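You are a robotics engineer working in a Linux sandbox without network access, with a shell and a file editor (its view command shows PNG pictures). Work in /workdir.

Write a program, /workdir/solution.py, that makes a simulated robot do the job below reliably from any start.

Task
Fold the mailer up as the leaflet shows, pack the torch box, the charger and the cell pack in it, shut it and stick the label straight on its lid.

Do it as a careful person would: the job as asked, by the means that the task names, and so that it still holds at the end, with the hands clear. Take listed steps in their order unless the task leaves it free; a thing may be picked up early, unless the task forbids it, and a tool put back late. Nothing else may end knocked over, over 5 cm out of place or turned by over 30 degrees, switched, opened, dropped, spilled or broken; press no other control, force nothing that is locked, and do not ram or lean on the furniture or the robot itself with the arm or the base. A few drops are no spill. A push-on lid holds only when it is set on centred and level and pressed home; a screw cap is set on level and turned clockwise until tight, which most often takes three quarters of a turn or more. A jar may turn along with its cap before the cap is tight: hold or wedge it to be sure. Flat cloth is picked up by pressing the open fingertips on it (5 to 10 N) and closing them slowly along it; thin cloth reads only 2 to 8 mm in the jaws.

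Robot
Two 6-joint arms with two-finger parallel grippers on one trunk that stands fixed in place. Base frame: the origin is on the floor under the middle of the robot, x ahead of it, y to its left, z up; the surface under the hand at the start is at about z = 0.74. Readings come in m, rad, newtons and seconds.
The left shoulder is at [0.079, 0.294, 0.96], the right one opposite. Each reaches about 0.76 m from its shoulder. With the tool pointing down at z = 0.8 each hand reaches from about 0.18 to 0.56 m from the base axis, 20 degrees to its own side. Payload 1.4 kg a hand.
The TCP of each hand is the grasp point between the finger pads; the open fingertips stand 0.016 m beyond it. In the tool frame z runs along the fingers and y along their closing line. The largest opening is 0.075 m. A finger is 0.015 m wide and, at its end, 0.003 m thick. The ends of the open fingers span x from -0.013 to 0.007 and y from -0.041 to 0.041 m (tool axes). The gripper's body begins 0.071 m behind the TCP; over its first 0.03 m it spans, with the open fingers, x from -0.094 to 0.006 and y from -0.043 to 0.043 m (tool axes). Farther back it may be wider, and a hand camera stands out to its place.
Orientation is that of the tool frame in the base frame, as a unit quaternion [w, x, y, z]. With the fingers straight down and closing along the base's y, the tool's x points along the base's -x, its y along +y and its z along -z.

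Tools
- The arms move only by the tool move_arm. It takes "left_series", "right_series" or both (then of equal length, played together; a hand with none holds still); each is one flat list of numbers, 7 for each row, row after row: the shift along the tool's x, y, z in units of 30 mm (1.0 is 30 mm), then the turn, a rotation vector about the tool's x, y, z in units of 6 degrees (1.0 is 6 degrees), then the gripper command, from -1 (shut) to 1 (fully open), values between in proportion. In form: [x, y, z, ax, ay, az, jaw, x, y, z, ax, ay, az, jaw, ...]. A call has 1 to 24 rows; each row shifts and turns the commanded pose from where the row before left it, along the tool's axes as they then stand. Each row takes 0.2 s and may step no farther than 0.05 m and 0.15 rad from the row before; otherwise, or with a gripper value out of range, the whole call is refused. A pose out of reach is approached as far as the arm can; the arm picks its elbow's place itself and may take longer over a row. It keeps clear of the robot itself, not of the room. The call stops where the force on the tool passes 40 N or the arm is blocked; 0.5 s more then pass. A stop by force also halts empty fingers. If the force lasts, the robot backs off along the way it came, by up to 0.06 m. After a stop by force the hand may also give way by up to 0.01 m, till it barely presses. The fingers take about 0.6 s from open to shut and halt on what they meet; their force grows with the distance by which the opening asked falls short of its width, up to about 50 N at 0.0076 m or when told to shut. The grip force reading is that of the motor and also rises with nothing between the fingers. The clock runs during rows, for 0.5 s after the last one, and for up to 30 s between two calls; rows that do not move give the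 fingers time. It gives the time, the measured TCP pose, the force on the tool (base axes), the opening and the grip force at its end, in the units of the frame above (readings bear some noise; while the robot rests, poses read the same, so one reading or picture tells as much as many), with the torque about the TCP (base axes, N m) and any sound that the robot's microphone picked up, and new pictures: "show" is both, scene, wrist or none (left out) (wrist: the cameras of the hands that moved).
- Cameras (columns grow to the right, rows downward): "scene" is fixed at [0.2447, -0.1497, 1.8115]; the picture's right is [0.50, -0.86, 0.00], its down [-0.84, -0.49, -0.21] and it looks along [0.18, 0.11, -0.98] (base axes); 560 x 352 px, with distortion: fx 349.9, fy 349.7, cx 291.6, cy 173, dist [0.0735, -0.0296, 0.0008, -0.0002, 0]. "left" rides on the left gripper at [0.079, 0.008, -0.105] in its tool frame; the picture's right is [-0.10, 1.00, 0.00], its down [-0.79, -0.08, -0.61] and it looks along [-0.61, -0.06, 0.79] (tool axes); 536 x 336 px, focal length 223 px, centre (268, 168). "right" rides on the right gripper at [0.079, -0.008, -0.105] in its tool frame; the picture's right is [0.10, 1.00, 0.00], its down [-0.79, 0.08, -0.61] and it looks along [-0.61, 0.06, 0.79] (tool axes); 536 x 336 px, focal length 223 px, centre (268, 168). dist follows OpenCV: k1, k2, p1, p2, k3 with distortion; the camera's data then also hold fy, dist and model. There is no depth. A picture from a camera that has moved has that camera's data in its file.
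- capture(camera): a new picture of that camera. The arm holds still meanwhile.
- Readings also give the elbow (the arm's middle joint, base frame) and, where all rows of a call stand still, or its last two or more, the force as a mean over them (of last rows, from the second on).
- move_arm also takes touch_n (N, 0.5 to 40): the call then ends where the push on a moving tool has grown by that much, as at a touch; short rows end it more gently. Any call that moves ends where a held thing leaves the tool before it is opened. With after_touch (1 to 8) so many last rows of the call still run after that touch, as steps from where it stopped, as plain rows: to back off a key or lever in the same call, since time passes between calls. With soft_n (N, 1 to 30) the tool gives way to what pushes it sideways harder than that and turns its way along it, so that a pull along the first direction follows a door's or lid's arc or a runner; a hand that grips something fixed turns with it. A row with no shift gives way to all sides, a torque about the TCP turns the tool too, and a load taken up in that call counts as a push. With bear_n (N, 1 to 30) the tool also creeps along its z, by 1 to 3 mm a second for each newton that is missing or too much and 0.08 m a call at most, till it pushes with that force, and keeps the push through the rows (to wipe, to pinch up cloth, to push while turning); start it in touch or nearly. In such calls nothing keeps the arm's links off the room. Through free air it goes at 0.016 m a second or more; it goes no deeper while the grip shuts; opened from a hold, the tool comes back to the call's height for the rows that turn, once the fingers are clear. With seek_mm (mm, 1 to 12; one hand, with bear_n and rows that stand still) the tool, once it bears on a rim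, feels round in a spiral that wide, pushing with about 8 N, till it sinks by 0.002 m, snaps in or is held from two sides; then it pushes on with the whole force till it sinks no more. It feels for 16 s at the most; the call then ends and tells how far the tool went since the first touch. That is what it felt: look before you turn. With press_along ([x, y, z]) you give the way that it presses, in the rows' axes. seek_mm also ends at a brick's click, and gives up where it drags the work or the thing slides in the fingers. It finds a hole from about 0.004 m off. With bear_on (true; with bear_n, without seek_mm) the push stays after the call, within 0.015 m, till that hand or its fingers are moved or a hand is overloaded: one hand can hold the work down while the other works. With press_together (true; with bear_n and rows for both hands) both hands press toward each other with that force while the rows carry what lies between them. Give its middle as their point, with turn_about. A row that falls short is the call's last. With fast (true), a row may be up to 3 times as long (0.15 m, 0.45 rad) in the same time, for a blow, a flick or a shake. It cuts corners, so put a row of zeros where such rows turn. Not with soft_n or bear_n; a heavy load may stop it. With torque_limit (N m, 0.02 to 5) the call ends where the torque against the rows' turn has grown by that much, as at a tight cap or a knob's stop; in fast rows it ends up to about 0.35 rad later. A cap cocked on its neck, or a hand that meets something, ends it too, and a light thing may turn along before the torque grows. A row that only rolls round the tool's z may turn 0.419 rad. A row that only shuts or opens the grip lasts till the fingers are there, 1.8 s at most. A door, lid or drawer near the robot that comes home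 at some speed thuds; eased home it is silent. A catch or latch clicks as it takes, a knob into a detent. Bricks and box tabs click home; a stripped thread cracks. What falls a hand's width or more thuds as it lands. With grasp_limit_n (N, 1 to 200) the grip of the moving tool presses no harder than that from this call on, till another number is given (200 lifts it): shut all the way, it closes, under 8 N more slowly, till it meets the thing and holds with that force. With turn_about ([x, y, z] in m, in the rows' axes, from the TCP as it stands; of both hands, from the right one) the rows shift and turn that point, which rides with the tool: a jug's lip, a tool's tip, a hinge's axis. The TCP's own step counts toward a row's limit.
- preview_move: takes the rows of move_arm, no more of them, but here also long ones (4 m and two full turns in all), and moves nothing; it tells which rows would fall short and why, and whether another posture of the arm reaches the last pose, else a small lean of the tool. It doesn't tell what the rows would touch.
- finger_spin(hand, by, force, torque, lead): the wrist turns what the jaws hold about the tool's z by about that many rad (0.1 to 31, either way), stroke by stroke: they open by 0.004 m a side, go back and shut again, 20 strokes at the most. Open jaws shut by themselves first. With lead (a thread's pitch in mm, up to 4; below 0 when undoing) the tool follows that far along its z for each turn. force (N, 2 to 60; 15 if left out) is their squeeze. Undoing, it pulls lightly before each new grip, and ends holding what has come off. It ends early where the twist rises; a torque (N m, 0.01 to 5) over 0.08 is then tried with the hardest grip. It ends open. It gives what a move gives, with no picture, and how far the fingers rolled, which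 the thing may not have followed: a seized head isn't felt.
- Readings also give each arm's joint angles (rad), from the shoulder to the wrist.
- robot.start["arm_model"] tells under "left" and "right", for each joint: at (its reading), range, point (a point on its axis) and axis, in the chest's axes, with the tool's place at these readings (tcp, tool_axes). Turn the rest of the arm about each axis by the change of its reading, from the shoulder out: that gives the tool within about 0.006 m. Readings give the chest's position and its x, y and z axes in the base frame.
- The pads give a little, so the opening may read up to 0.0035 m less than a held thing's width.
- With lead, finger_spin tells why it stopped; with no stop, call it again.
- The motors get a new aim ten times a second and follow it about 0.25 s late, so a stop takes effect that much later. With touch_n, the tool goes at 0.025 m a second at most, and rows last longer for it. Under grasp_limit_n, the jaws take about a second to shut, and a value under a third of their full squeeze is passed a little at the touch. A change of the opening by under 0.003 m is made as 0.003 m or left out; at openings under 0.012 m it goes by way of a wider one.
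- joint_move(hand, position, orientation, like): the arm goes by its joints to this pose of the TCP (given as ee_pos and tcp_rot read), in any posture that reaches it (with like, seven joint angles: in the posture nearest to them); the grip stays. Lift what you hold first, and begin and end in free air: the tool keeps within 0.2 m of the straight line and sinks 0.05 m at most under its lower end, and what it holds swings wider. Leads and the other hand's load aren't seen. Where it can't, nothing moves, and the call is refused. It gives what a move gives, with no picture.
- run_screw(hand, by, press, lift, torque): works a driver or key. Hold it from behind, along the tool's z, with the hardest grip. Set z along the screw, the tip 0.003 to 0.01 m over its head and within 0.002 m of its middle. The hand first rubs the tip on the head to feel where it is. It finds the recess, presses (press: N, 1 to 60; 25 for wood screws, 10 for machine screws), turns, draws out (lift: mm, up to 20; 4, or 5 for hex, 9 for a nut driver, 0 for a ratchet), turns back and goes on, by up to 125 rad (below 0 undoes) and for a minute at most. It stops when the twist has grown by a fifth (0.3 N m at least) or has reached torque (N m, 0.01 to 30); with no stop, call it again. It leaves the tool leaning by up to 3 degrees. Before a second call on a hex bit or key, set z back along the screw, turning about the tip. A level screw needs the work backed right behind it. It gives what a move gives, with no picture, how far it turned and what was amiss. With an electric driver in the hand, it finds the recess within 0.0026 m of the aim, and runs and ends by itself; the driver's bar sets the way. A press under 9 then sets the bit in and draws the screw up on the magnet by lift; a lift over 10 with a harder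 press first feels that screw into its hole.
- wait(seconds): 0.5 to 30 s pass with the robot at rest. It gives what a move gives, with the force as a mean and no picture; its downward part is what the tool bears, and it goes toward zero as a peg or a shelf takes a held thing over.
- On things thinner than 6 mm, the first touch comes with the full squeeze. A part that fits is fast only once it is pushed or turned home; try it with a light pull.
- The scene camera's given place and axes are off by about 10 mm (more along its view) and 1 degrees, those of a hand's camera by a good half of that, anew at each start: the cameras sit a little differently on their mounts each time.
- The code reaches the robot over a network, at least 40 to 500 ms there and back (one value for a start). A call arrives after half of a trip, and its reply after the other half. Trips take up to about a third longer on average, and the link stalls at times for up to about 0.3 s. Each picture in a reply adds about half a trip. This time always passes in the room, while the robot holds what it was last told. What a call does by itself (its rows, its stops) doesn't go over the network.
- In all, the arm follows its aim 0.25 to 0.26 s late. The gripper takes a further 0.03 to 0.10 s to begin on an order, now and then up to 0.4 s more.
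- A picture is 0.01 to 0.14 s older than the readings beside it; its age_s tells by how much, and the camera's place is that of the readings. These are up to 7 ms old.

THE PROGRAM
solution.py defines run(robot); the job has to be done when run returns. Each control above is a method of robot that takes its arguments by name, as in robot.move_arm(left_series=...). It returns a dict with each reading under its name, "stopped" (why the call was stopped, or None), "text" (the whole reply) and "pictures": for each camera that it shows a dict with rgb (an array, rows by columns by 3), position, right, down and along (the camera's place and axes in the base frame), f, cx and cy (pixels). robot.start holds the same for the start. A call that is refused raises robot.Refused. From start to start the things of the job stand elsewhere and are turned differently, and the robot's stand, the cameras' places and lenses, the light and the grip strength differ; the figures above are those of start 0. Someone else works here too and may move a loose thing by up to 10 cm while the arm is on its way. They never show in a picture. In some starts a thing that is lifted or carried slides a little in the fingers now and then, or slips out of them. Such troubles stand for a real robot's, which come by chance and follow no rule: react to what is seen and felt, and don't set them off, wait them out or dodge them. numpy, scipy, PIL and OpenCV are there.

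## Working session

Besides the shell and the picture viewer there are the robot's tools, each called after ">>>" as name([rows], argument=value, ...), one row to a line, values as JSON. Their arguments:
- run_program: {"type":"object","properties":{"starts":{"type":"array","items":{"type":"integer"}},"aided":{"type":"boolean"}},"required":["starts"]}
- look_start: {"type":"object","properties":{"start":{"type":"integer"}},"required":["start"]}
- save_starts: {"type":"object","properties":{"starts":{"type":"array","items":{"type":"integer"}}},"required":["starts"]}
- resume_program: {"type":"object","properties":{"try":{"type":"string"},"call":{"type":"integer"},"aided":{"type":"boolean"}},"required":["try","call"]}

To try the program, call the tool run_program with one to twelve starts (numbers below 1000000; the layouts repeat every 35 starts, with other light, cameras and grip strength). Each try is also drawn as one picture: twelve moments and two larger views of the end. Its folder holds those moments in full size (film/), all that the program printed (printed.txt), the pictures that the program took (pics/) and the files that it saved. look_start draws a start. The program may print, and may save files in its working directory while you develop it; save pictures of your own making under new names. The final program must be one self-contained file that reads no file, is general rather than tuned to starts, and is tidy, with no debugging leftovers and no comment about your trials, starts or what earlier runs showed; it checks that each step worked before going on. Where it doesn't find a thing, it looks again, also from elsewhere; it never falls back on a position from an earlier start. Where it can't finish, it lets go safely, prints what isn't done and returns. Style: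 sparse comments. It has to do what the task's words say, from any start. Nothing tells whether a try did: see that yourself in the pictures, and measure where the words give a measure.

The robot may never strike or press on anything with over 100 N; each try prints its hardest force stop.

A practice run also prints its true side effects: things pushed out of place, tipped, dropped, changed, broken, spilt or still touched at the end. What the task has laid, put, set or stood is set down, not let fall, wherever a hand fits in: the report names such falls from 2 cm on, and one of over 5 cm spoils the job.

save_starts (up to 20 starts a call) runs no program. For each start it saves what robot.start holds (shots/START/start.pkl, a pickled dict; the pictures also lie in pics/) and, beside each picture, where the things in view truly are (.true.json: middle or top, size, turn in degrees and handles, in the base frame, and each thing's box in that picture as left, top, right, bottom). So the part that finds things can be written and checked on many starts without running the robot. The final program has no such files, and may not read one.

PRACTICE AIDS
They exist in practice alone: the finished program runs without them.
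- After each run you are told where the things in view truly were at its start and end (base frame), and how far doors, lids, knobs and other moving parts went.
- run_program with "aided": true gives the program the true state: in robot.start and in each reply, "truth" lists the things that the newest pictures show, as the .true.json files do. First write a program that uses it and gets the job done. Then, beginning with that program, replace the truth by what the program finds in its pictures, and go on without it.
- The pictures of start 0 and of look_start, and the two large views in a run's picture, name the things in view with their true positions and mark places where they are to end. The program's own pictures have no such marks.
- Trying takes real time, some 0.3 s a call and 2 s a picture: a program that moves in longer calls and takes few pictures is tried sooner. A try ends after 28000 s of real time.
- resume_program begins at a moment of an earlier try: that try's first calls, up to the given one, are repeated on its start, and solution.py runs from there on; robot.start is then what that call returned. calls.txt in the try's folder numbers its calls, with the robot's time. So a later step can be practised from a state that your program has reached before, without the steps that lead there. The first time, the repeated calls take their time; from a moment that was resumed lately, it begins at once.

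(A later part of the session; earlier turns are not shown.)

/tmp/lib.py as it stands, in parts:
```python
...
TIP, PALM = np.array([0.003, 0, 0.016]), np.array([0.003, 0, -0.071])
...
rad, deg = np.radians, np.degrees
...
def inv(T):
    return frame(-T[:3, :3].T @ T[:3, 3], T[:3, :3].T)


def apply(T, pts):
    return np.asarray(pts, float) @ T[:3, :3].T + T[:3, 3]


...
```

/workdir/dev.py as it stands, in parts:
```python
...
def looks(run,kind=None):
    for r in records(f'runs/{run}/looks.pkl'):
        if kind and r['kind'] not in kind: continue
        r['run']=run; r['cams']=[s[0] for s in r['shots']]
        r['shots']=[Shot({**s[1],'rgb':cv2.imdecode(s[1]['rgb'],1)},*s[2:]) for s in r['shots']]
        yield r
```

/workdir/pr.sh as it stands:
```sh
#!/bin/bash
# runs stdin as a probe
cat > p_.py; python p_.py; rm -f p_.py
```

>>> run_program(starts=[1,4,7,9,17], aided=true)

```text
start 1: the program ran to its end; ended at 435 s after 225 calls; force stops 0; side effects: sp mailer front is still touched; picture: runs/102_start1/film.png
truly, at the start (base frame, m): mailer middle [0.411, 0.055, 0.741], turned -83.0 degrees; torch box middle [0.312, 0.351, 0.753], turned 141.0 degrees; mailer inside top [0.415, 0.055, 0.743], turned -83.0 degrees; charger middle [0.607, 0.314, 0.751], turned 164.0 degrees; cell pack middle [0.317, -0.252, 0.752], turned -79.0 degrees; label middle [0.479, -0.366, 0.815], turned -77.0 degrees; mailer right front ear middle [0.334, -0.078, 0.741], turned to -0.0 degrees (shut 90.0, open 0.0); mailer right wall top middle [0.43, -0.109, 0.741], turned to 0.0 degrees (shut 90.0, open 0.0); mailer right inner wall middle [0.434, -0.143, 0.741], turned to 0.0 degrees (shut 90.0, open 0.0); mailer right outer wall middle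 [0.426, -0.075, 0.741], turned to 0.0 degrees (shut 90.0, open 0.0); mailer left front ear middle [0.306, 0.166, 0.741], turned to -0.0 degrees (shut 90.0, open 0.0); mailer front wall middle [0.319, 0.044, 0.741], turned to 0.0 degrees (shut 90.0, open 0.0); mailer left outer wall middle [0.396, 0.184, 0.741], turned to 0.0 degrees (shut 90.0, open 0.0); mailer left wall top middle [0.392, 0.218, 0.741], turned to 0.0 degrees (shut 90.0, open 0.0); mailer left inner wall middle [0.388, 0.252, 0.741], turned to 0.0 degrees (shut 90.0, open 0.0); mailer right back ear middle [0.517, -0.056, 0.741], turned to 0.0 degrees (shut 90.0, open 0.0)
truly, at the end (base frame, m): mailer middle [0.463, 0.055, 0.742], turned -90.0 degrees; torch box middle [0.312, 0.351, 0.753], turned 141.0 degrees; mailer inside top [0.467, 0.055, 0.743], turned -90.0 degrees; charger middle [0.559, 0.38, 0.751], turned 99.0 degrees; cell pack middle [0.319, -0.265, 0.752], turned 133.0 degrees; label middle [0.479, -0.366, 0.815], turned -77.0 degrees; mailer right front ear middle [0.429, -0.043, 0.773], turned to 83.7 degrees (shut 90.0, open 0.0); mailer left front ear middle [0.429, 0.15, 0.773], turned to 90.6 degrees (shut 90.0, open 0.0); mailer front wall middle [0.401, 0.055, 0.774], turned to 88.4 degrees (shut 90.0, open 0.0); mailer right outer wall middle [0.464, -0.075, 0.742], turned to 0.7 degrees (shut 90.0, open 0.0); mailer right back ear middle [0.514, -0.04, 0.781], turned to 89.6 degrees (shut 90.0, open 0.0); mailer left outer wall middle [0.463, 0.185, 0.742], turned to -0.0 degrees (shut 90.0, open 0.0); mailer right wall top middle [0.464, -0.11, 0.743], turned to -0.1 degrees (shut 90.0, open 0.0); mailer left back ear middle [0.514, 0.15, 0.781], turned to 90.5 degrees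 (shut 90.0, open 0.0); mailer right inner wall middle [0.464, -0.144, 0.743], turned to -0.0 degrees (shut 90.0, open 0.0); mailer back wall middle [0.539, 0.055, 0.77], turned to 62.9 degrees (shut 90.0, open 0.0)
truly, parts that move: mailer right front ear turns from 90 (shut) to 0 (open) degrees: -0 at the start, -0 to 170.8 on the way, 83.7 at the end; mailer right wall top turns from 90 (shut) to 0 (open) degrees: 0 at the start, -0.1 to 0 on the way, -0.1 at the end; mailer right inner wall turns from 90 (shut) to 0 (open) degrees: 0 at the start, 0 to 0 on the way, -0 at the end; mailer right outer wall turns from 90 (shut) to 0 (open) degrees: 0 at the start, 0 to 1.3 on the way, 0.7 at the end; mailer left front ear turns from 90 (shut) to 0 (open) degrees: -0 at the start, -0 to 171.1 on the way, 90.6 at the end; mailer front wall turns from 90 (shut) to 0 (open) degrees: 0 at the start, 0 to 123.6 on the way, 88.4 at the end; mailer left outer wall turns from 90 (shut) to 0 (open) degrees: 0 at the start, 0 to 0.6 on the way, -0 at the end; mailer left wall top turns from 90 (shut) to 0 (open) degrees: 0 at the start, 0 to 1.1 on the way, 1.1 at the end
ENDED Stuck('could not set the back wall upright')

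start 4: the program ran to its end; ended at 587 s after 312 calls; force stops 0; side effects: sp mailer front is still touched; picture: runs/102_start4/film.png
truly, at the start (base frame, m): mailer middle [0.496, 0.15, 0.741], turned 121.0 degrees; torch box middle [0.302, 0.296, 0.753], turned -10.0 degrees; mailer inside top [0.493, 0.148, 0.743], turned 121.0 degrees; charger middle [0.577, 0.391, 0.751], turned -52.0 degrees; cell pack middle [0.285, -0.137, 0.752], turned 34.0 degrees; label middle [0.506, -0.225, 0.815], turned -78.0 degrees; mailer tuck flap middle [0.262, 0.011, 0.741], turned to -0.0 degrees (shut 90.0, open 0.0); mailer right back ear middle [0.355, 0.208, 0.741], turned to 0.0 degrees (shut 90.0, open 0.0); mailer lid middle [0.338, 0.056, 0.741], turned to -0.0 degrees (shut 90.0, open 0.0); mailer left lid wing middle [0.393, -0.04, 0.741], turned to 0.0 degrees (shut 90.0, open 0.0); mailer right lid wing middle [0.28, 0.15, 0.741], turned to 0.0 degrees (shut 90.0, open 0.0); mailer right inner wall middle [0.394, 0.321, 0.741], turned to 0.0 degrees (shut 90.0, open 0.0); mailer right wall top middle [0.412, 0.292, 0.741], turned to 0.0 degrees (shut 90.0, open 0.0); mailer right outer wall middle [0.43, 0.262, 0.741], turned to 0.0 degrees (shut 90.0, open 0.0); mailer back wall middle [0.416, 0.102, 0.741], turned to -0.0 degrees (shut 90.0, open 0.0); mailer left back ear middle [0.48, -0.002, 0.741], turned to 0.0 degrees (shut 90.0, open 0.0)
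truly, at the end (base frame, m): mailer middle [0.443, 0.093, 0.743], turned -93.0 degrees; mailer inside top [0.447, 0.092, 0.744], turned -93.0 degrees; charger middle [0.562, 0.435, 0.751], turned -73.0 degrees; cell pack middle [0.357, -0.25, 0.752], turned -79.0 degrees; label middle [0.506, -0.225, 0.815], turned -78.0 degrees; mailer left front ear middle [0.413, 0.189, 0.775], turned to 90.1 degrees (shut 90.0, open 0.0); mailer front wall middle [0.381, 0.096, 0.776], turned to 87.7 degrees (shut 90.0, open 0.0); mailer right back ear middle [0.499, -0.005, 0.782], turned to 90.8 degrees (shut 90.0, open 0.0); mailer right lid wing middle [0.549, -0.013, 0.851], turned to 57.6 degrees (shut 90.0, open 0.0); mailer right front ear middle [0.403, -0.001, 0.775], turned to 89.6 degrees (shut 90.0, open 0.0); mailer left outer wall middle [0.45, 0.222, 0.743], turned to 0.6 degrees (shut 90.0, open 0.0); mailer right outer wall middle [0.435, -0.037, 0.743], turned to 0.5 degrees (shut 90.0, open 0.0); mailer right wall top middle [0.433, -0.072, 0.744], turned to -0.0 degrees (shut 90.0, open 0.0); mailer left wall top middle [0.452, 0.257, 0.744], turned to 1.0 degrees (shut 90.0, open 0.0); mailer left back ear middle [0.51, 0.184, 0.782], turned to 90.2 degrees (shut 90.0, open 0.0); mailer back wall middle [0.526, 0.088, 0.765], turned to 48.0 degrees (shut 90.0, open 0.0)
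truly, parts that move: mailer tuck flap turns from 90 (shut) to 0 (open) degrees: -0 at the start, -1 to 0.1 on the way, -0.3 at the end; mailer right back ear turns from 90 (shut) to 0 (open) degrees: 0 at the start, -1.2 to 172 on the way, 90.8 at the end; mailer lid turns from 90 (shut) to 0 (open) degrees: -0 at the start, -0 to 20.6 on the way, 19.6 at the end; mailer left lid wing turns from 90 (shut) to 0 (open) degrees: 0 at the start, 0 to 13.6 on the way, 13.4 at the end; mailer right lid wing turns from 90 (shut) to 0 (open) degrees: 0 at the start, 0 to 113 on the way, 57.6 at the end; mailer right inner wall turns from 90 (shut) to 0 (open) degrees: 0 at the start, 0 to 0.1 on the way, 0 at the end; mailer right wall top turns from 90 (shut) to 0 (open) degrees: 0 at the start, -0.1 to 0.1 on the way, -0 at the end; mailer right outer wall turns from 90 (shut) to 0 (open) degrees: 0 at the start, 0 to 0.6 on the way, 0.5 at the end
ENDED Stuck('could not set the back wall upright')

start 7: the program ran to its end; ended at 454 s after 236 calls; force stops 0; side effects: sp mailer front is still touched; picture: runs/102_start7/film.png
truly, at the start (base frame, m): mailer middle [0.445, 0.086, 0.741], turned -103.0 degrees; torch box middle [0.595, 0.38, 0.753], turned -136.0 degrees; mailer inside top [0.449, 0.085, 0.743], turned -103.0 degrees; charger middle [0.378, 0.364, 0.751], turned -20.0 degrees; cell pack middle [0.411, -0.438, 0.752], turned 168.0 degrees; label middle [0.649, -0.372, 0.815], turned -94.0 degrees; mailer front wall middle [0.354, 0.107, 0.741], turned to 0.0 degrees (shut 90.0, open 0.0); mailer left front ear middle [0.384, 0.226, 0.741], turned to -0.0 degrees (shut 90.0, open 0.0); mailer right front ear middle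 [0.327, -0.012, 0.741], turned to -0.0 degrees (shut 90.0, open 0.0); mailer left outer wall middle [0.475, 0.212, 0.741], turned to 0.0 degrees (shut 90.0, open 0.0); mailer right outer wall middle [0.415, -0.041, 0.741], turned to 0.0 degrees (shut 90.0, open 0.0); mailer left wall top middle [0.483, 0.246, 0.741], turned to 0.0 degrees (shut 90.0, open 0.0); mailer right wall top middle [0.407, -0.075, 0.741], turned to 0.0 degrees (shut 90.0, open 0.0); mailer left inner wall middle [0.491, 0.28, 0.741], turned to 0.0 degrees (shut 90.0, open 0.0); mailer back wall middle [0.535, 0.064, 0.741], turned to -0.0 degrees (shut 90.0, open 0.0); mailer right inner wall middle [0.399, -0.108, 0.741], turned to 0.0 degrees (shut 90.0, open 0.0)
truly, at the end (base frame, m): mailer middle [0.448, 0.065, 0.742], turned -89.0 degrees; torch box middle [0.529, 0.392, 0.753], turned -80.0 degrees; mailer inside top [0.452, 0.065, 0.743], turned -89.0 degrees; charger middle [0.341, 0.37, 0.751], turned -43.0 degrees; cell pack middle [0.411, -0.438, 0.752], turned 168.0 degrees; label middle [0.649, -0.372, 0.815], turned -94.0 degrees; mailer right front ear middle [0.416, -0.035, 0.773], turned to 82.9 degrees (shut 90.0, open 0.0); mailer left front ear middle [0.412, 0.158, 0.773], turned to 91.0 degrees (shut 90.0, open 0.0); mailer front wall middle [0.386, 0.063, 0.773], turned to 88.7 degrees (shut 90.0, open 0.0); mailer right outer wall middle [0.451, -0.065, 0.742], turned to 0.3 degrees (shut 90.0, open 0.0); mailer right back ear middle [0.502, -0.029, 0.781], turned to 89.6 degrees (shut 90.0, open 0.0); mailer left outer wall middle [0.445, 0.194, 0.742], turned to 0.0 degrees (shut 90.0, open 0.0); mailer right wall top middle [0.452, -0.1, 0.742], turned to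 -0.0 degrees (shut 90.0, open 0.0); mailer left back ear middle [0.498, 0.16, 0.781], turned to 91.2 degrees (shut 90.0, open 0.0); mailer left wall top middle [0.445, 0.229, 0.742], turned to 1.0 degrees (shut 90.0, open 0.0); mailer right inner wall middle [0.453, -0.135, 0.742], turned to -0.0 degrees (shut 90.0, open 0.0)
truly, parts that move: mailer front wall turns from 90 (shut) to 0 (open) degrees: 0 at the start, -0.1 to 122.7 on the way, 88.7 at the end; mailer left front ear turns from 90 (shut) to 0 (open) degrees: -0 at the start, -0 to 171.9 on the way, 91 at the end; mailer right front ear turns from 90 (shut) to 0 (open) degrees: -0 at the start, -0 to 170.1 on the way, 82.9 at the end; mailer left outer wall turns from 90 (shut) to 0 (open) degrees: 0 at the start, 0 to 1.2 on the way, 0 at the end; mailer right outer wall turns from 90 (shut) to 0 (open) degrees: 0 at the start, 0 to 1.3 on the way, 0.3 at the end; mailer left wall top turns from 90 (shut) to 0 (open) degrees: 0 at the start, 0 to 1.1 on the way, 1 at the end; mailer right wall top turns from 90 (shut) to 0 (open) degrees: 0 at the start, 0 to 0 on the way, -0 at the end; mailer left inner wall turns from 90 (shut) to 0 (open) degrees: 0 at the start, 0 to 0 on the way, -0 at the end
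ENDED Stuck('could not set the back wall upright')

start 9: the program ran to its end; ended at 494 s after 302 calls; force stops 0; side effects: sp mailer right inner is still touched; sp mailer left side is still touched; sp mailer left inner is still touched; picture: runs/102_start9/film.png
truly, at the start (base frame, m): mailer middle [0.335, 0.061, 0.741], turned -92.0 degrees; torch box middle [0.37, 0.479, 0.753], turned -96.0 degrees; mailer inside top [0.339, 0.061, 0.743], turned -92.0 degrees; charger middle [0.268, 0.321, 0.751], turned -28.0 degrees; cell pack middle [0.323, -0.251, 0.752], turned -175.0 degrees; label middle [0.483, -0.166, 0.815], turned -111.0 degrees; mailer right front ear middle [0.24, -0.059, 0.741], turned to -0.0 degrees (shut 90.0, open 0.0); mailer right outer wall middle [0.331, -0.069, 0.741], turned to 0.0 degrees (shut 90.0, open 0.0); mailer right wall top middle [0.33, -0.104, 0.741], turned to 0.0 degrees (shut 90.0, open 0.0); mailer right inner wall middle [0.329, -0.138, 0.741], turned to 0.0 degrees (shut 90.0, open 0.0); mailer front wall middle [0.242, 0.063, 0.741], turned to 0.0 degrees (shut 90.0, open 0.0); mailer right back ear middle [0.423, -0.064, 0.741], turned to 0.0 degrees (shut 90.0, open 0.0); mailer left wall top middle [0.339, 0.225, 0.741], turned to 0.0 degrees (shut 90.0, open 0.0); mailer left inner wall middle [0.34, 0.26, 0.741], turned to 0.0 degrees (shut 90.0, open 0.0); mailer left outer wall middle [0.338, 0.191, 0.741], turned to 0.0 degrees (shut 90.0, open 0.0); mailer back wall middle [0.428, 0.058, 0.741], turned to -0.0 degrees (shut 90.0, open 0.0)
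truly, at the end (base frame, m): mailer middle [0.49, 0.185, 0.745], turned -106.0 degrees; cell pack middle [0.323, -0.251, 0.752], turned -175.0 degrees; label middle [0.483, -0.166, 0.815], turned -111.0 degrees; mailer left inner wall middle [0.516, 0.273, 0.78], turned to 99.7 degrees (shut 90.0, open 0.0); mailer left outer wall middle [0.518, 0.279, 0.779], turned to 89.7 degrees (shut 90.0, open 0.0); mailer right inner wall middle [0.464, 0.096, 0.808], turned to 41.1 degrees (shut 90.0, open 0.0); mailer left front ear middle [0.483, 0.286, 0.778], turned to 89.5 degrees (shut 90.0, open 0.0); mailer left wall top middle [0.516, 0.275, 0.811], turned to 80.7 degrees (shut 90.0, open 0.0); mailer right wall top middle [0.454, 0.064, 0.801], turned to 69.7 degrees (shut 90.0, open 0.0); mailer left back ear middle [0.551, 0.266, 0.779], turned to 89.5 degrees (shut 90.0, open 0.0); mailer right outer wall middle [0.458, 0.076, 0.771], turned to 62.5 degrees (shut 90.0, open 0.0); mailer right front ear middle [0.429, 0.103, 0.774], turned to 88.7 degrees (shut 90.0, open 0.0); mailer right back ear middle [0.497, 0.083, 0.775], turned to 88.3 degrees (shut 90.0, open 0.0); mailer right lid wing middle [0.522, 0.058, 0.867], turned to -0.0 degrees (shut 90.0, open 0.0); mailer front wall middle [0.43, 0.202, 0.776], turned to 87.8 degrees (shut 90.0, open 0.0); mailer left lid wing middle [0.578, 0.271, 0.872], turned to 14.5 degrees (shut 90.0, open 0.0)
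truly, parts that move: mailer right front ear turns from 90 (shut) to 0 (open) degrees: -0 at the start, -0 to 170.9 on the way, 88.7 at the end; mailer right outer wall turns from 90 (shut) to 0 (open) degrees: 0 at the start, 0 to 90.4 on the way, 62.5 at the end; mailer right wall top turns from 90 (shut) to 0 (open) degrees: 0 at the start, 0 to 99.7 on the way, 69.7 at the end; mailer right inner wall turns from 90 (shut) to 0 (open) degrees: 0 at the start, 0 to 64.5 on the way, 41.1 at the end; mailer front wall turns from 90 (shut) to 0 (open) degrees: 0 at the start, 0 to 123.3 on the way, 87.8 at the end; mailer right back ear turns from 90 (shut) to 0 (open) degrees: 0 at the start, -2.9 to 171.7 on the way, 88.3 at the end; mailer left wall top turns from 90 (shut) to 0 (open) degrees: 0 at the start, 0 to 96.3 on the way, 80.7 at the end; mailer left inner wall turns from 90 (shut) to 0 (open) degrees: 0 at the start, 0 to 109.7 on the way, 99.7 at the end
ENDED Stuck('could not lock a side wall')

start 17: the program ran to its end; ended at 407 s after 211 calls; force stops 0; side effects: sp mailer front is still touched; picture: runs/102_start17/film.png
truly, at the start (base frame, m): mailer middle [0.375, 0.008, 0.741], turned -106.0 degrees; torch box middle [0.353, 0.31, 0.753], turned 34.0 degrees; mailer inside top [0.378, 0.007, 0.743], turned -106.0 degrees; charger middle [0.646, 0.305, 0.751], turned -141.0 degrees; cell pack middle [0.312, -0.443, 0.752], turned -22.0 degrees; label middle [0.475, -0.364, 0.815], turned -88.0 degrees; mailer right wall top middle [0.329, -0.151, 0.741], turned to 0.0 degrees (shut 90.0, open 0.0); mailer right inner wall middle [0.32, -0.184, 0.741], turned to 0.0 degrees (shut 90.0, open 0.0); mailer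 right outer wall middle [0.339, -0.117, 0.741], turned to 0.0 degrees (shut 90.0, open 0.0); mailer right front ear middle [0.253, -0.085, 0.741], turned to -0.0 degrees (shut 90.0, open 0.0); mailer right back ear middle [0.429, -0.135, 0.741], turned to 0.0 degrees (shut 90.0, open 0.0); mailer front wall middle [0.285, 0.033, 0.741], turned to 0.0 degrees (shut 90.0, open 0.0); mailer left front ear middle [0.32, 0.151, 0.741], turned to -0.0 degrees (shut 90.0, open 0.0); mailer left outer wall middle [0.41, 0.133, 0.741], turned to 0.0 degrees (shut 90.0, open 0.0); mailer left wall top middle [0.42, 0.166, 0.741], turned to 0.0 degrees (shut 90.0, open 0.0); mailer back wall middle [0.464, -0.018, 0.741], turned to -0.0 degrees (shut 90.0, open 0.0)
truly, at the end (base frame, m): mailer middle [0.437, 0.052, 0.742], turned -90.0 degrees; torch box middle [0.338, 0.355, 0.753], turned 135.0 degrees; mailer inside top [0.441, 0.052, 0.743], turned -90.0 degrees; charger middle [0.534, 0.372, 0.751], turned -89.0 degrees; cell pack middle [0.312, -0.443, 0.752], turned -22.0 degrees; label middle [0.475, -0.364, 0.815], turned -88.0 degrees; mailer left front ear middle [0.402, 0.147, 0.772], turned to 89.1 degrees (shut 90.0, open 0.0); mailer front wall middle [0.375, 0.052, 0.773], turned to 89.5 degrees (shut 90.0, open 0.0); mailer right front ear middle [0.403, -0.043, 0.772], turned to 89.6 degrees (shut 90.0, open 0.0); mailer right back ear middle [0.51, -0.042, 0.781], turned to 92.3 degrees (shut 90.0, open 0.0); mailer left outer wall middle [0.437, 0.182, 0.742], turned to 0.4 degrees (shut 90.0, open 0.0); mailer right outer wall middle [0.437, -0.078, 0.742], turned to 0.3 degrees (shut 90.0, open 0.0); mailer left wall top middle [0.437, 0.217, 0.742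], turned to 1.1 degrees (shut 90.0, open 0.0); mailer right wall top middle [0.437, -0.113, 0.742], turned to -0.0 degrees (shut 90.0, open 0.0); mailer left back ear middle [0.51, 0.146, 0.781], turned to 91.3 degrees (shut 90.0, open 0.0); mailer right inner wall middle [0.438, -0.147, 0.742], turned to -0.0 degrees (shut 90.0, open 0.0)
truly, parts that move: mailer right wall top turns from 90 (shut) to 0 (open) degrees: 0 at the start, 0 to 0 on the way, -0 at the end; mailer right inner wall turns from 90 (shut) to 0 (open) degrees: 0 at the start, 0 to 0 on the way, -0 at the end; mailer right outer wall turns from 90 (shut) to 0 (open) degrees: 0 at the start, 0 to 0.3 on the way, 0.3 at the end; mailer right front ear turns from 90 (shut) to 0 (open) degrees: -0 at the start, -0 to 169.4 on the way, 89.6 at the end; mailer right back ear turns from 90 (shut) to 0 (open) degrees: 0 at the start, -3.4 to 172 on the way, 92.3 at the end; mailer front wall turns from 90 (shut) to 0 (open) degrees: 0 at the start, 0 to 123.3 on the way, 89.5 at the end; mailer left front ear turns from 90 (shut) to 0 (open) degrees: -0 at the start, -0 to 168.3 on the way, 89.1 at the end; mailer left outer wall turns from 90 (shut) to 0 (open) degrees: 0 at the start, 0 to 0.6 on the way, 0.4 at the end
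ENDED Stuck('the right arm cannot get through')
```

```bash
cd /workdir; cat > lg.sh <<'E'
#!/bin/bash
# lg.sh RUN FROM [TO] : compact log
grep -vE "site |parking|^  File|^    [a-z~^ ]" runs/$1/log.txt | sed -n "/$2/,/${3:-NEVER}/p" | sed -E 's/ \(1 is at the shoulder\)//; s/; the commanded pose is now the measured one//' | cut -c1-${W:-170}
E
chmod +x lg.sh; ./lg.sh 102_start9 '== parked'
```

```text
== parked #47 t=75 real=136 cpu=11
#47 stroke 1 0.0241 (361 110 -91) | = (335 61 -92)
   look #54 q0.84/347 dM -1 0 -0.0
   look #62 q0.86/397 dM -1 1 -0.7
#62 slid (361 110 -91) | = (352 92 -94)
#62 stroke 1 0.0241 (361 110 -91) | = (352 92 -94)
   look #69 q0.85/419 dM 1 1 -0.5
   look #77 q0.88/429 dM -0 1 -0.5
#77 slid (361 110 -91) | = (352 92 -94)
#77 stroke 1 0.0241 (361 110 -91) | = (352 92 -94)
   look #84 q0.86/420 dM 0 0 -0.5
   look #92 q0.87/426 dM -0 1 -0.2
#92 slid (361 110 -91) | = (354 97 -93)
#92 stroke 1 0.0241 (361 110 -91) | = (354 97 -93)
   look #98 q0.86/427 dM -0 1 -0.2
   look #106 q0.86/432 dM -0 1 -0.9
#106 slid (361 110 -91) | = (358 107 -90)
   look #113 q0.83/367 dM -1 -0 -1.1
#116 pin r tip 28 23 -4 F -0 -0 20 w0.0 | = (358 108 -90)
   look #123 q0.83/253 dM -1 1 -1.1
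#123 ear l 2.157 tip -140 87 52 F 1 1 -1 w70.3 | eLB=22 (358 108 -90)
#128 grip l 4.215 tip -105 93 16 F 1 -6 2 w2.6 | eLB=47 (358 108 -90)
#131 swung | B=20 eLB=24 (358 108 -90)
#133 flat l tip -139 81 8 F -0 0 2 w0.0 | B=13 (358 108 -90)
   look #138 q0.84/373 dM -0 1 -1.1
#138 raised | B=14 eLB=10 (358 108 -90)
   look #144 q0.78/302 dM -1 1 -1.0
#147 pin r tip 49 -45 -3 F 2 -1 20 w0.0 | = (358 108 -90)
#148 in l tip -97 207 5 F -6 2 0 w0.0 | B=18 eLB=10 (360 105 -93)
#149 135 l tip -59 -8 84 F -2 5 3 w0.0 | B=136 lid=4 tuck=-7 eLB=-2 eRB=-3 wL=15 (364 99 -99)
   ! #150 left hand : row 16 (row 16: joint 4 at its end; short by 0.019 m and 0.0 rad)
   ! #151 left hand : row 1 (row 1: joint 4 at its end; short by 0.016 m and 0.0 rad)
   look #155 q0.82/293 dM -0 0 -0.3
#155 back | B=64 eLB=9 wL=15 (364 99 -99)
#155 back | = (364 99 -99)
== back #155 t=224 real=478 cpu=20
   look #165 q0.85/399 dM -0 1 -0.4
#165 over | B=57 eLB=9 wL=15 floor=57 (366 99 -99)
#170 grip r tip 64 -24 132 F 1 -1 -0 w2.6 | B=56 floor=56 (366 99 -98)
#171 over 9 r tip 58 -32 30 F 1 -2 2 w2.6 | F=123 B=56 (355 90 -87)
#174 down r tip 60 -60 37 F -1 1 0 w2.6 | F=89 B=56 (347 84 -88)
   look #177 q0.81/374 dM -2 2 -0.7
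#177 front | = (347 84 -88)
== front #177 t=268 real=590 cpu=23
#180 B l tip -53 74 17 F -1 -1 3 w0.0 | F=88 B=30 eLB=172 wL=15 (349 80 -89)
   look #183 q0.79/248 dM 1 0 -0.7
#183 off | F=88 eLB=90 wL=15 (348 81 -89)
#187 F l tip -59 -56 35 F -2 4 -0 w0.0 | F=91 B=46 eLF=170 eLB=90 (341 77 -88)
   look #190 q0.82/213 dM -0 0 -0.7
#190 off | F=91 B=46 eLF=89 eLB=90 (341 77 -88)
#195 taken l tip -62 -61 34 F -1 -1 1 w2.6 | = (340 77 -88)
#203 B r tip 51 75 19 F 4 -2 1 w0.0 | F=89 B=40 eLF=89 eLB=90 eRB=172 (372 240 -87)
   look #206 q0.83/224 dM 0 2 -0.9
#206 off | F=89 eLF=89 eLB=90 eRB=90 (372 240 -87)
#210 F r tip 64 -53 33 F -1 4 -1 w0.0 | F=90 eLF=89 eRF=171 eLB=90 eRB=90 (370 240 -88)
   look #213 q0.79/201 dM 0 2 -0.6
#213 off | F=90 eLF=89 eRF=90 eLB=90 eRB=90 (370 240 -88)
#213 ears | = (370 240 -88)
== ears #213 t=336 real=905 cpu=25
   look #219 q0.85/326 dM 1 1 -0.3
#224 ear held r tip 95 50 23 F 1 -1 -1 w2.0 | F=90 B=46 eLF=89 eRF=90 eLB=90 eRB=89 (410 94 -104)
#225 swung r tip 93 40 17 F 2 -2 8 w2.3 | F=91 B=79 eLF=89 eRF=91 eLB=90 eRB=89 floor=3 (411 94 -104)
   look #229 q0.71/124 dM 2 0 -0.2
#229 palm r tip 94 37 14 F 2 1 21 w2.0 | F=91 B=79 eLF=89 eRF=90 eLB=90 eRB=89 floor=3 (411 95 -104)
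   look #233 q0.68/223 dM -0 -1 -0.2
#238 ear held r tip 93 44 23 F -0 1 1 w2.0 | F=90 B=63 eLF=89 eRF=89 eLB=90 eRB=89 (409 94 -105)
#239 swung r tip 93 34 16 F -1 -1 3 w2.0 | F=91 B=86 eLF=89 eRF=89 eLB=90 eRB=89 floor=2 (409 94 -105)
   look #243 q0.65/102 dM 1 -0 -0.0
#243 palm r tip 94 33 15 F -1 1 15 w2.0 | F=92 B=87 eLF=89 eRF=89 eLB=90 eRB=89 wL=15 floor=2 (409 95 -105)
#244 upright | = (409 95 -105)
== upright #244 t=383 real=1111 cpu=28
#247 tilted l tip -261 -9 13 F 3 -2 1 w0.0 | Ro=6 F=92 B=87 eLF=89 eRF=89 eRB=89 floor=6 (407 95 -104)
#248 in l tip -205 -11 11 F -3 3 -1 w0.0 | Ro=6 F=92 B=87 eLF=89 eRF=89 eLB=90 eRB=89 floor=6 (407 95 -104)
   look #252 q0.78/175 dM 2 -0 -0.3
#252 up l tip -164 -3 63 F -1 -0 0 w70.0 | Li=5 Lt=5 Lo=60 B=86 eLF=89 eRF=89 eLB=90 eRB=89 floor=2 (408 95 -104)
#253 62 l tip -82 -10 75 F -4 2 -1 w70.0 | Li=13 Lt=27 Lo=90 Ro=2 B=86 eLF=92 eRF=89 eLB=92 eRB=89 wL=14 floor=2 (410 92 -106)
#254 45 l tip -75 -10 63 F -5 2 1 w62.0 | Li=13 Lt=58 Lo=90 B=86 eLF=92 eRF=89 eLB=92 eRB=89 wL=14 floor=2 (410 92 -106)
#255 25 l tip -71 -9 54 F -6 3 2 w54.8 | Li=30 Lt=67 Lo=90 F=92 B=86 eLF=90 eRF=88 eLB=90 eRB=88 floor=2 (410 92 -106)
   ! #256 stopped in row 3 (left hand): the held thing left the tool
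#256 0 l tip -74 -5 48 F 1 0 1 w47.5 | Li=52 Lt=66 Lo=90 F=90 B=86 eLF=90 eRF=87 eLB=90 eRB=88 floor=3 (412 91 -106)
#257 pinch l tip -88 -7 27 F -0 -3 4 w22.4 | Li=65 Lt=96 Lo=89 F=90 B=86 eLF=90 eRF=86 eLB=90 eRB=88 floor=3 (413 91 -106)
#258 pinch l tip -89 -7 27 F -1 -3 4 w22.1 | Li=66 Lt=96 Lo=89 F=90 B=86 eLF=90 eRF=86 eLB=90 eRB=88 floor=3 (413 91 -106)
#259 pinch l tip -88 -7 27 F 0 -2 4 w22.1 | = (413 91 -106)
#260 lean l tip -85 26 27 F -1 -5 7 w22.8 | Li=70 Lt=92 Lo=89 F=90 eLF=90 eRF=81 eLB=90 eRB=84 floor=3 (431 81 -112)
#261 pinch l tip -86 27 28 F -2 -5 7 w17.8 | Li=92 Lt=76 Lo=90 F=90 eLF=90 eRF=81 eLB=90 eRB=84 floor=3 (431 81 -113)
#262 pinch l tip -88 28 28 F -2 -2 5 w10.6 | Li=110 Lt=69 Lo=90 F=90 eLF=90 eRF=81 eLB=90 eRB=84 floor=3 (431 80 -113)
#263 pinch l tip -89 28 28 F -1 -6 5 w9.9 | Li=110 Lt=70 Lo=90 eLF=90 eRF=81 eLB=90 eRB=84 floor=3 (431 80 -113)
   ! #264 heard: click, click
#264 palm 8 l tip -88 30 19 F -0 -4 11 w10.6 | Li=100 Lt=80 Lo=90 eLF=90 eRF=81 eLB=90 eRB=84 floor=3 (431 80 -113)
   look #268 q0.55/102 dM 2 -3 0.5 eRF+8 eRB+4
#268 locked 2 | Li=99 Lt=80 Lo=90 B=86 eLF=90 eRF=82 eRB=84 wL=14 floor=3 (426 85 -111)
#268 l tip -95 2 83 F -0 1 -2 w39.6 | = (426 85 -111)
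== left #268 t=424 real=1295 cpu=30
#272 hold l tip -96 -7 26 F 0 -2 0 w8.9 | Li=100 Lt=81 Lo=90 F=90 B=86 eLF=90 eRF=82 eRB=84 floor=3 (424 87 -111)
#279 tilted r tip 261 -9 14 F 1 0 0 w0.0 | Li=100 Lt=81 Lo=90 F=90 B=87 eLF=90 wL=14 floor=8 (472 179 -110)
#280 in r tip 206 -11 12 F 2 0 1 w0.0 | Li=100 Lt=81 Lo=90 F=90 B=87 eLF=90 eRF=78 eRB=85 wL=14 floor=8 (472 179 -110)
   look #284 q0.71/165 dM -1 3 -0.8 B+4 eRF-5
#284 up r tip 166 -11 64 F 1 1 3 w69.6 | Li=100 Lt=81 Lo=90 Ri=5 Rt=6 Ro=57 F=88 B=87 eLF=90 eRF=86 eLB=90 eRB=86 wL=14 floor=2 (475 182 -109)
#285 62 r tip 78 -8 87 F 4 -0 0 w69.6 | Li=100 Lt=81 Lo=90 Ri=13 Rt=18 Ro=90 F=88 eLF=90 eRF=90 eLB=90 eRB=90 wL=14 floor=2 (476 185 -109)
#286 45 r tip 69 -7 74 F 4 1 0 w61.7 | Li=100 Lt=81 Lo=90 Ri=14 Rt=41 Ro=90 F=88 eLF=90 eRF=90 eLB=90 eRB=90 wL=14 (477 189 -108)
#287 25 r tip 65 -8 62 F 6 -1 2 w54.8 | Li=100 Lt=81 Lo=90 Ri=13 Rt=68 Ro=90 F=88 eLF=90 eRF=90 eLB=90 eRB=90 wL=14 (477 189 -108)
#288 0 r tip 69 -7 46 F -5 1 4 w36.6 | Li=100 Lt=81 Lo=90 Ri=22 Rt=100 Ro=90 F=88 eLF=90 eRF=90 eLB=90 eRB=90 wL=14 (478 191 -108)
#289 pinch r tip 86 -7 38 F 0 -1 4 w18.2 | Li=100 Lt=81 Lo=90 Ri=60 Rt=99 Ro=90 F=88 eLF=90 eRF=90 eLB=90 eRB=90 wL=14 (477 190 -108)
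#290 pinch r tip 86 -7 38 F 0 -1 3 w18.2 | = (477 190 -108)
#291 pinch r tip 87 -7 38 F 1 -1 4 w18.2 | Li=100 Lt=81 Lo=90 Ri=61 Rt=99 Ro=90 F=88 eLF=90 eRF=90 eLB=90 eRB=90 wL=14 (477 190 -108)
#292 lean r tip 85 13 39 F -0 -4 5 w18.5 | Li=100 Lt=81 Lo=90 Ri=61 Rt=99 Ro=90 F=88 eLF=90 eRF=90 eLB=90 eRB=90 wL=14 floor=2 (491 188 -105)
#293 pinch r tip 85 13 39 F 1 -5 5 w18.2 | Li=100 Lt=81 Lo=90 Ri=63 Rt=97 Ro=90 F=88 eLF=90 eRF=90 eLB=90 eRB=90 wL=14 floor=2 (491 188 -105)
#294 pinch r tip 85 13 39 F 0 -4 6 w18.2 | Li=100 Lt=81 Lo=90 Ri=63 Rt=96 Ro=90 F=88 eLF=90 eRF=90 eLB=90 eRB=90 wL=14 floor=2 (491 188 -105)
#295 pinch r tip 85 13 39 F 2 -5 6 w18.2 | Li=100 Lt=81 Lo=90 Ri=64 Rt=96 Ro=90 F=88 eLF=90 eRF=90 eLB=90 eRB=90 wL=14 floor=2 (491 188 -105)
#296 palm 8 r tip 85 14 35 F 4 -6 13 w18.8 | Li=100 Lt=81 Lo=90 Ri=64 Rt=96 Ro=90 F=88 eLF=90 eRF=90 eLB=90 eRB=90 wL=14 (491 189 -105)
#297 palm 18 r tip 85 15 29 F 2 -6 20 w20.1 | Li=100 Lt=81 Lo=90 Ri=63 Rt=97 Ro=90 F=88 eLF=90 eRF=90 eLB=90 eRB=90 wL=14 floor=2 (491 189 -105)
   ! #298 stopped in row 10 (right hand): the arm was blocked
#298 palm 26 r tip 79 21 23 F -2 -1 1 w24.1 | Li=100 Lt=81 Lo=90 Ri=64 Rt=97 Ro=89 F=88 B=87 eLF=90 eRF=90 eLB=90 eRB=90 wL=14 (494 190 -105)
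   look #302 q0.52/77 dM 3 4 -1.2 Ri+57 Rt+12 Ro+27
#302 locked 0 | Li=100 Lt=81 Lo=90 Ri=41 Rt=70 Ro=62 F=88 eLF=90 eRF=89 eLB=90 eRB=88 wL=14 (490 185 -106)
Traceback (most recent call last):
<run_path>.Stuck: could not lock a side wall
```

```bash
cd /workdir; for s in 1 7 4 17; do echo "=== $s"; grep -E "slid|stroke" runs/102_start$s/log.txt | cut -c1-90; ./lg.sh 102_start$s '== ears' | head -24; done
```

```text
=== 1
#43 stroke 1 0.025 (380 50 -90) | = (411 55 -83)
#57 slid (380 50 -90) | = (405 56 -86)
#57 stroke 1 0.025 (380 50 -90) | = (405 56 -86)
#71 slid (380 50 -90) | = (403 57 -87)
== ears #180 t=354 real=960 cpu=24
   look #186 q0.86/340 dM -1 0 0.1
#191 ear held r tip 94 51 25 F 0 -2 -1 w2.2 | F=89 B=46 eLF=91 eRF=90 eRB=89 (461 54 -89)
#192 swung r tip 91 42 20 F 0 1 8 w2.2 | F=90 B=78 eLF=91 eRF=90 eLB=91 eRB=90 floor=4 (464 56 -90)
   look #196 q0.67/121 dM 0 1 0.9
#196 palm r tip 92 36 16 F -0 1 16 w2.2 | = (464 56 -90)
   look #200 q0.85/257 dM 0 -1 0.4
#204 ear held r tip 94 42 21 F 1 -1 1 w2.2 | F=88 B=63 eLF=91 eRF=89 eRB=90 (462 54 -90)
#205 swung r tip 91 39 20 F 1 -0 9 w2.2 | F=90 B=79 eLF=91 eRF=90 eLB=91 eRB=91 floor=3 (465 56 -90)
   look #209 q0.78/141 dM 1 0 0.9
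#209 palm r tip 91 35 16 F -0 1 17 w2.2 | F=90 B=79 eLF=91 eRF=89 eLB=91 eRB=90 floor=3 (465 56 -90)
   look #213 q0.78/238 dM -0 -1 0.2
#216 ear held r tip 94 42 22 F 1 -1 1 w2.2 | F=88 B=63 eLF=91 eRF=86 eRB=90 (463 54 -90)
#217 swung r tip 92 41 22 F 2 1 7 w2.2 | F=91 B=74 eLF=91 eRF=85 eLB=90 eRB=90 floor=3 (464 55 -90)
   look #221 q0.86/148 dM 1 -0 0.7
#221 palm r tip 91 37 18 F 0 1 17 w2.2 | F=91 B=74 eLF=91 eRF=84 eLB=90 eRB=90 floor=2 (464 56 -90)
   look #225 q0.82/240 dM -1 -0 0.3
Traceback (most recent call last):
<run_path>.Stuck: could not set the back wall upright

=== 7
#42 stroke 1 0.0241 (380 50 -90) | = (445 86 -103)
#57 slid (380 50 -90) | = (408 78 -98)
#57 stroke 1 0.0241 (380 50 -90) | = (408 78 -98)
#71 slid (380 50 -90) | = (393 68 -92)
#71 stroke 1 0.0241 (380 50 -90) | = (393 68 -92)
#84 slid (380 50 -90) | = (388 63 -90)
== ears #190 t=370 real=976 cpu=25
   look #196 q0.86/384 dM -2 1 0.3
#201 ear held r tip 94 49 23 F -0 0 1 w2.4 | F=90 B=45 eLF=91 eRF=91 eRB=88 (445 64 -88)
#202 swung r tip 93 41 19 F 1 1 8 w2.4 | F=92 B=77 eLF=91 eRF=90 eLB=91 eRB=89 floor=6 (448 65 -89)
   look #206 q0.63/151 dM -1 1 0.0 B+6 floor-5
#206 palm r tip 93 36 15 F -1 3 16 w2.2 | F=92 B=76 eLF=91 eRF=90 eLB=91 eRB=89 floor=6 (448 65 -89)
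   look #210 q0.82/298 dM -2 -1 -0.1
#214 ear held r tip 94 44 22 F -0 -0 1 w2.2 | F=89 B=62 eLF=91 eRF=88 eRB=90 (447 64 -89)
#215 swung r tip 92 40 20 F 1 -1 4 w2.4 | F=90 B=80 eLF=91 eRF=89 eLB=91 eRB=90 floor=2 (448 65 -89)
   look #219 q0.78/179 dM -1 1 0.6
#219 palm r tip 93 37 15 F 0 0 18 w2.2 | F=91 B=80 eLF=91 eRF=88 eLB=91 eRB=90 floor=3 (448 65 -89)
   look #223 q0.73/265 dM -2 -0 0.5
#227 ear held r tip 94 44 22 F 0 1 0 w2.2 | F=88 B=62 eLF=91 eRF=85 eRB=90 (448 65 -89)
#228 swung r tip 93 41 22 F 0 -0 7 w2.4 | F=91 B=74 eLF=91 eRF=84 eLB=91 eRB=90 floor=3 (449 65 -89)
   look #232 q0.82/182 dM -0 1 0.6
#232 palm r tip 92 39 18 F -0 2 16 w2.4 | F=91 B=73 eLF=91 eRF=84 eLB=91 eRB=90 floor=2 (448 65 -89)
   look #236 q0.74/261 dM -2 0 0.5
Traceback (most recent call last):
<run_path>.Stuck: could not set the back wall upright

=== 4
#64 stroke 1 0.0241 (424 136 158) | = (496 150 121)
#79 slid (424 136 158) | = (441 125 153)
#79 stroke 1 0.0223 (416 221 -169) | = (441 125 153)
#94 slid (416 221 -169) | = (448 183 176)
#94 stroke 1 0.0247 (411 171 -154) | = (448 183 176)
#109 slid (411 171 -154) | = (404 180 -166)
#109 stroke 1 0.025 (380 150 -129) | = (404 180 -166)
#123 slid (380 150 -129) | = (356 156 -145)
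#123 stroke 1 0.025 (366 120 -119) | = (356 156 -145)
#137 slid (366 120 -119) | = (337 127 -135)
#137 stroke 1 0.0241 (366 110 -114) | = (337 127 -135)
#151 slid (366 110 -114) | = (341 113 -127)
#151 stroke 1 0.0226 (360 75 -93) | = (341 113 -127)
#166 slid (360 75 -93) | = (368 76 -94)
== ears #282 t=537 real=1442 cpu=38
   look #288 q0.66/206 dM 0 -0 0.9 B+15 lid-20
#293 ear held r tip 97 44 24 F -0 -1 2 w34.6 | F=89 B=38 eLF=90 eRF=90 eLB=90 eRB=91 wR=68 (442 98 -94)
   look #297 q0.78/220 dM -0 -0 0.7
#301 ear held r tip 97 45 25 F 1 -2 1 w34.6 | F=89 B=38 eLF=90 eRF=90 eRB=91 wR=66 (442 95 -94)
   look #305 q0.79/236 dM -0 -1 0.2
#308 ear held r tip 97 46 26 F -1 1 2 w34.6 | F=88 B=36 eLF=90 eRF=90 eRB=91 wR=66 (442 93 -94)
   look #312 q0.81/238 dM 0 -1 0.2
Traceback (most recent call last):
<run_path>.Stuck: could not set the back wall upright

=== 17
#45 stroke 1 0.0241 (380 50 -90) | = (375 8 -106)
#60 slid (380 50 -90) | = (392 48 -99)
#60 stroke 1 0.0241 (380 50 -90) | = (392 48 -99)
#74 slid (380 50 -90) | = (380 50 -95)
#74 stroke 1 0.0241 (380 50 -90) | = (380 50 -95)
#88 slid (380 50 -90) | = (374 50 -93)
== ears #199 t=380 real=1002 cpu=26
   look #205 q0.85/401 dM 1 0 0.1
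   ! #206 right hand : row 18 (row 18: joint 4 at its end; short by 0.028 m and 0.0 rad)
   ! #207 right hand : row 1 (row 1: joint 4 at its end; short by 0.025 m and 0.0 rad)
   ! #208 right hand : row 13 (row 13: joint 4 at its end; short by 0.026 m and 0.0 rad)
   ! #209 right hand : row 1 (row 1: joint 4 at its end; short by 0.021 m and 0.0 rad)
   ! #210 right hand : row 14 (row 14: joint 4 at its end; short by 0.023 m and 0.0 rad)
   ! #211 right hand : row 1 (row 1: joint 4 at its end; short by 0.023 m and 0.0 rad)
Traceback (most recent call last):
<run_path>.Stuck: the right arm cannot get through
```

```bash
cd /workdir
grep site runs/102_start9/log.txt | cut -c1-70; W=150 ./lg.sh 102_start4 '135 l' '== ears'; W=150 ./lg.sh 102_start17 '== front' '== ears' | grep -v look;  grep "site left side" runs/102_start17/log.txt
./pr.sh <<'E'
exec(open('dev.py').read())
for run,calls in (('102_start1',(196,209,221)),('102_start7',(206,)),('102_start9',(229,243))):
  for r in looks(run,['look']):
    if any(abs(r['call']-c)<=0 for c in calls):
        M=r['M']; T=inv(M)@r['poses']['right']; z=T[:3,2]; y=T[:3,1]
        t=r['truth']
        print(run,r['call'],'lean %.1f'%deg(np.arctan2(z[1],-z[2])),'y axis',y,'palm',apply(T,PALM)*1000,{k[7:]:round(v['centre'][2]*1000-740) for k,v in t.items() if 'wall' in k and 'top' not in k and 'inner' not in k}, t['mailer']['centre'][2])
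E
```

```text
#11 site flat (361 110 -91) 0.003666 0.02011 2.461e-06 | = (335 61 -92
#11 site left ears (346 76 -89) 0.007469 0.02175 0.004598 | = (335 61 
#11 site right ears (368 236 -88) 0.01427 0.02657 0 | = (335 61 -92)
#11 site left side (406 89 -105) 0.004668 0.02799 0 | = (335 61 -92)
#11 site right side (474 171 -110) 0.008312 0.02207 5.676e-05 | = (335
#11 site packing (404 72 -85) 0.001446 0.02232 0 | = (335 61 -92)
#209 135 l tip -61 -7 84 F -2 5 0 w0.0 | B=136 lid=5 eLB=-2 wL=14 (375 66 -104)
   ! #210 left hand : row 14 (row 14: joint 4 at its end; short by 0.01 m and 0.0 rad)
   ! #211 left hand : row 1 (row 1: joint 4 at its end; short by 0.018 m and 0.0 rad)
   look #215 q0.71/265 dM -0 -1 0.3 wL-7
#215 back | B=65 eLB=8 wL=14 (375 66 -104)
#215 back | = (375 66 -104)
== back #215 t=384 real=852 cpu=30
   look #225 q0.88/429 dM 1 -1 0.2
#225 over | eLB=8 wL=14 floor=58 (377 65 -104)
#230 grip r tip 62 -21 133 F -0 1 -0 w2.6 | B=58 floor=58 (378 65 -104)
#231 over 9 r tip 58 -35 31 F 0 -1 2 w2.6 | F=123 B=56 floor=2 (379 34 -92)
#234 down r tip 59 -59 37 F -1 0 1 w2.6 | F=88 B=56 (374 31 -93)
   look #237 q0.81/351 dM -2 0 0.5
#237 front | = (374 30 -93)
== front #237 t=437 real=982 cpu=35
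   ! #239 left hand : row 1 (row 1: joint 4 at its end; short by 0.006 m and 0.052 rad)
   ! #240 left hand : row 1 (row 1: joint 4 at its end; short by 0.004 m and 0.035 rad)
#243 B l tip -52 72 19 F -1 -2 3 w0.0 | F=89 B=36 eLB=172 wL=14 (373 28 -93)
   look #246 q0.70/207 dM -2 0 0.1
#246 off | F=89 eLB=91 wL=14 (372 28 -93)
#250 F l tip -60 -55 36 F -1 2 -2 w0.0 | F=90 B=46 eLF=171 eLB=91 (367 27 -92)
   look #253 q0.80/191 dM 1 -0 -0.1 eLF-4
#253 off | F=91 eLF=90 eLB=91 (367 27 -92)
#257 taken l tip -63 -62 34 F -0 0 1 w2.6 | = (366 27 -92)
#265 B r tip 57 119 68 F 5 -0 3 w0.0 | F=89 eLF=90 eLB=90 wR=113 (404 253 -74)
   look #268 q0.52/140 dM 1 -1 0.4 eRB+88 wR-57
#268 off | F=90 eLF=90 wR=58 (395 227 -84)
#272 B r tip 57 70 19 F 7 -5 2 w0.0 | F=90 B=43 lid=21 eLF=90 eRB=172 wR=59 (394 228 -83)
   look #275 q0.62/157 dM 2 -1 0.7
#275 off | F=90 eLF=90 eRB=91 wR=59 (393 227 -84)
#279 F r tip 61 -57 32 F -3 6 -1 w0.0 | F=90 eLF=90 eRF=169 eLB=90 eRB=91 (389 224 -85)
   look #282 q0.63/150 dM 1 -1 0.1
#282 off | F=90 eLF=90 eRF=90 eLB=90 eRB=91 wR=59 (389 223 -85)
#282 ears | = (389 223 -85)
== ears #282 t=537 real=1442 cpu=38
== front #161 t=298 real=642 cpu=23
   ! #162 left hand : row 13 (row 13: joint 4 at its end; short by 0.009 m and 0.035 rad)
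   ! #163 left hand : row 2 (row 2: joint 4 at its end; short by 0.009 m and 0.035 rad)
#166 B l tip -53 75 17 F -3 -3 4 w0.0 | F=89 B=28 eLB=172 wL=14 (376 30 -88)
#169 off | F=89 eLB=91 wL=14 (376 30 -88)
#173 F l tip -62 -52 30 F -2 3 -2 w0.0 | F=89 B=44 eLF=168 eLB=91 (373 31 -87)
#176 off | F=90 eLF=89 eLB=91 (373 31 -87)
#181 taken l tip -63 -62 33 F 1 0 -0 w2.6 | = (373 31 -87)
#189 B r tip 55 81 12 F 3 -4 4 w0.0 | F=89 B=15 eLF=89 eRB=172 (377 77 -86)
#192 off | F=89 eLF=89 eLB=91 eRB=92 (376 77 -86)
#196 F r tip 62 -56 30 F 1 4 -0 w0.0 | F=90 eLF=89 eRF=169 eLB=91 eRB=92 (370 76 -88)
#199 off | F=90 eLF=89 eRF=90 eLB=91 eRB=92 (370 76 -88)
#199 ears | = (370 76 -88)
== ears #199 t=380 real=1002 cpu=26
#8 site left side (450 50 -90) 1.272e-10 0.02649 0 | = (375 8 -106)
102_start1 196 lean 56.8 y axis [-0.9998 -0.0135  0.0111] palm [ 92.0431 -34.3929  63.3149] {'right outer wall': 6, 'front wall': 34, 'left outer wall': 8, 'back wall': 42} 0.747
102_start1 209 lean 56.4 y axis [-0.9999 -0.0072  0.012 ] palm [ 90.6626 -35.2502  63.7175] {'right outer wall': 5, 'front wall': 33, 'left outer wall': 7, 'back wall': 40} 0.746
102_start1 221 lean 57.0 y axis [-0.9999 -0.0052  0.0111] palm [ 91.3746 -35.563   64.9087] {'right outer wall': 4, 'front wall': 33, 'left outer wall': 6, 'back wall': 38} 0.745
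102_start7 206 lean 56.8 y axis [-0.9994 -0.032   0.0093] palm [ 93.5009 -32.7032  62.8206] {'right outer wall': 8, 'front wall': 33, 'left outer wall': 8, 'back wall': 45} 0.748
102_start9 229 lean 56.5 y axis [-0.9998 -0.021  -0.0023] palm [ 93.1991 -31.5934  62.045 ] {'right outer wall': 5, 'front wall': 33, 'left outer wall': 5, 'back wall': 39} 0.745
102_start9 243 lean 55.7 y axis [-0.9999 -0.0132 -0.0036] palm [ 93.9765 -38.3811  63.5643] {'right outer wall': 4, 'front wall': 33, 'left outer wall': 4, 'back wall': 37} 0.744
```

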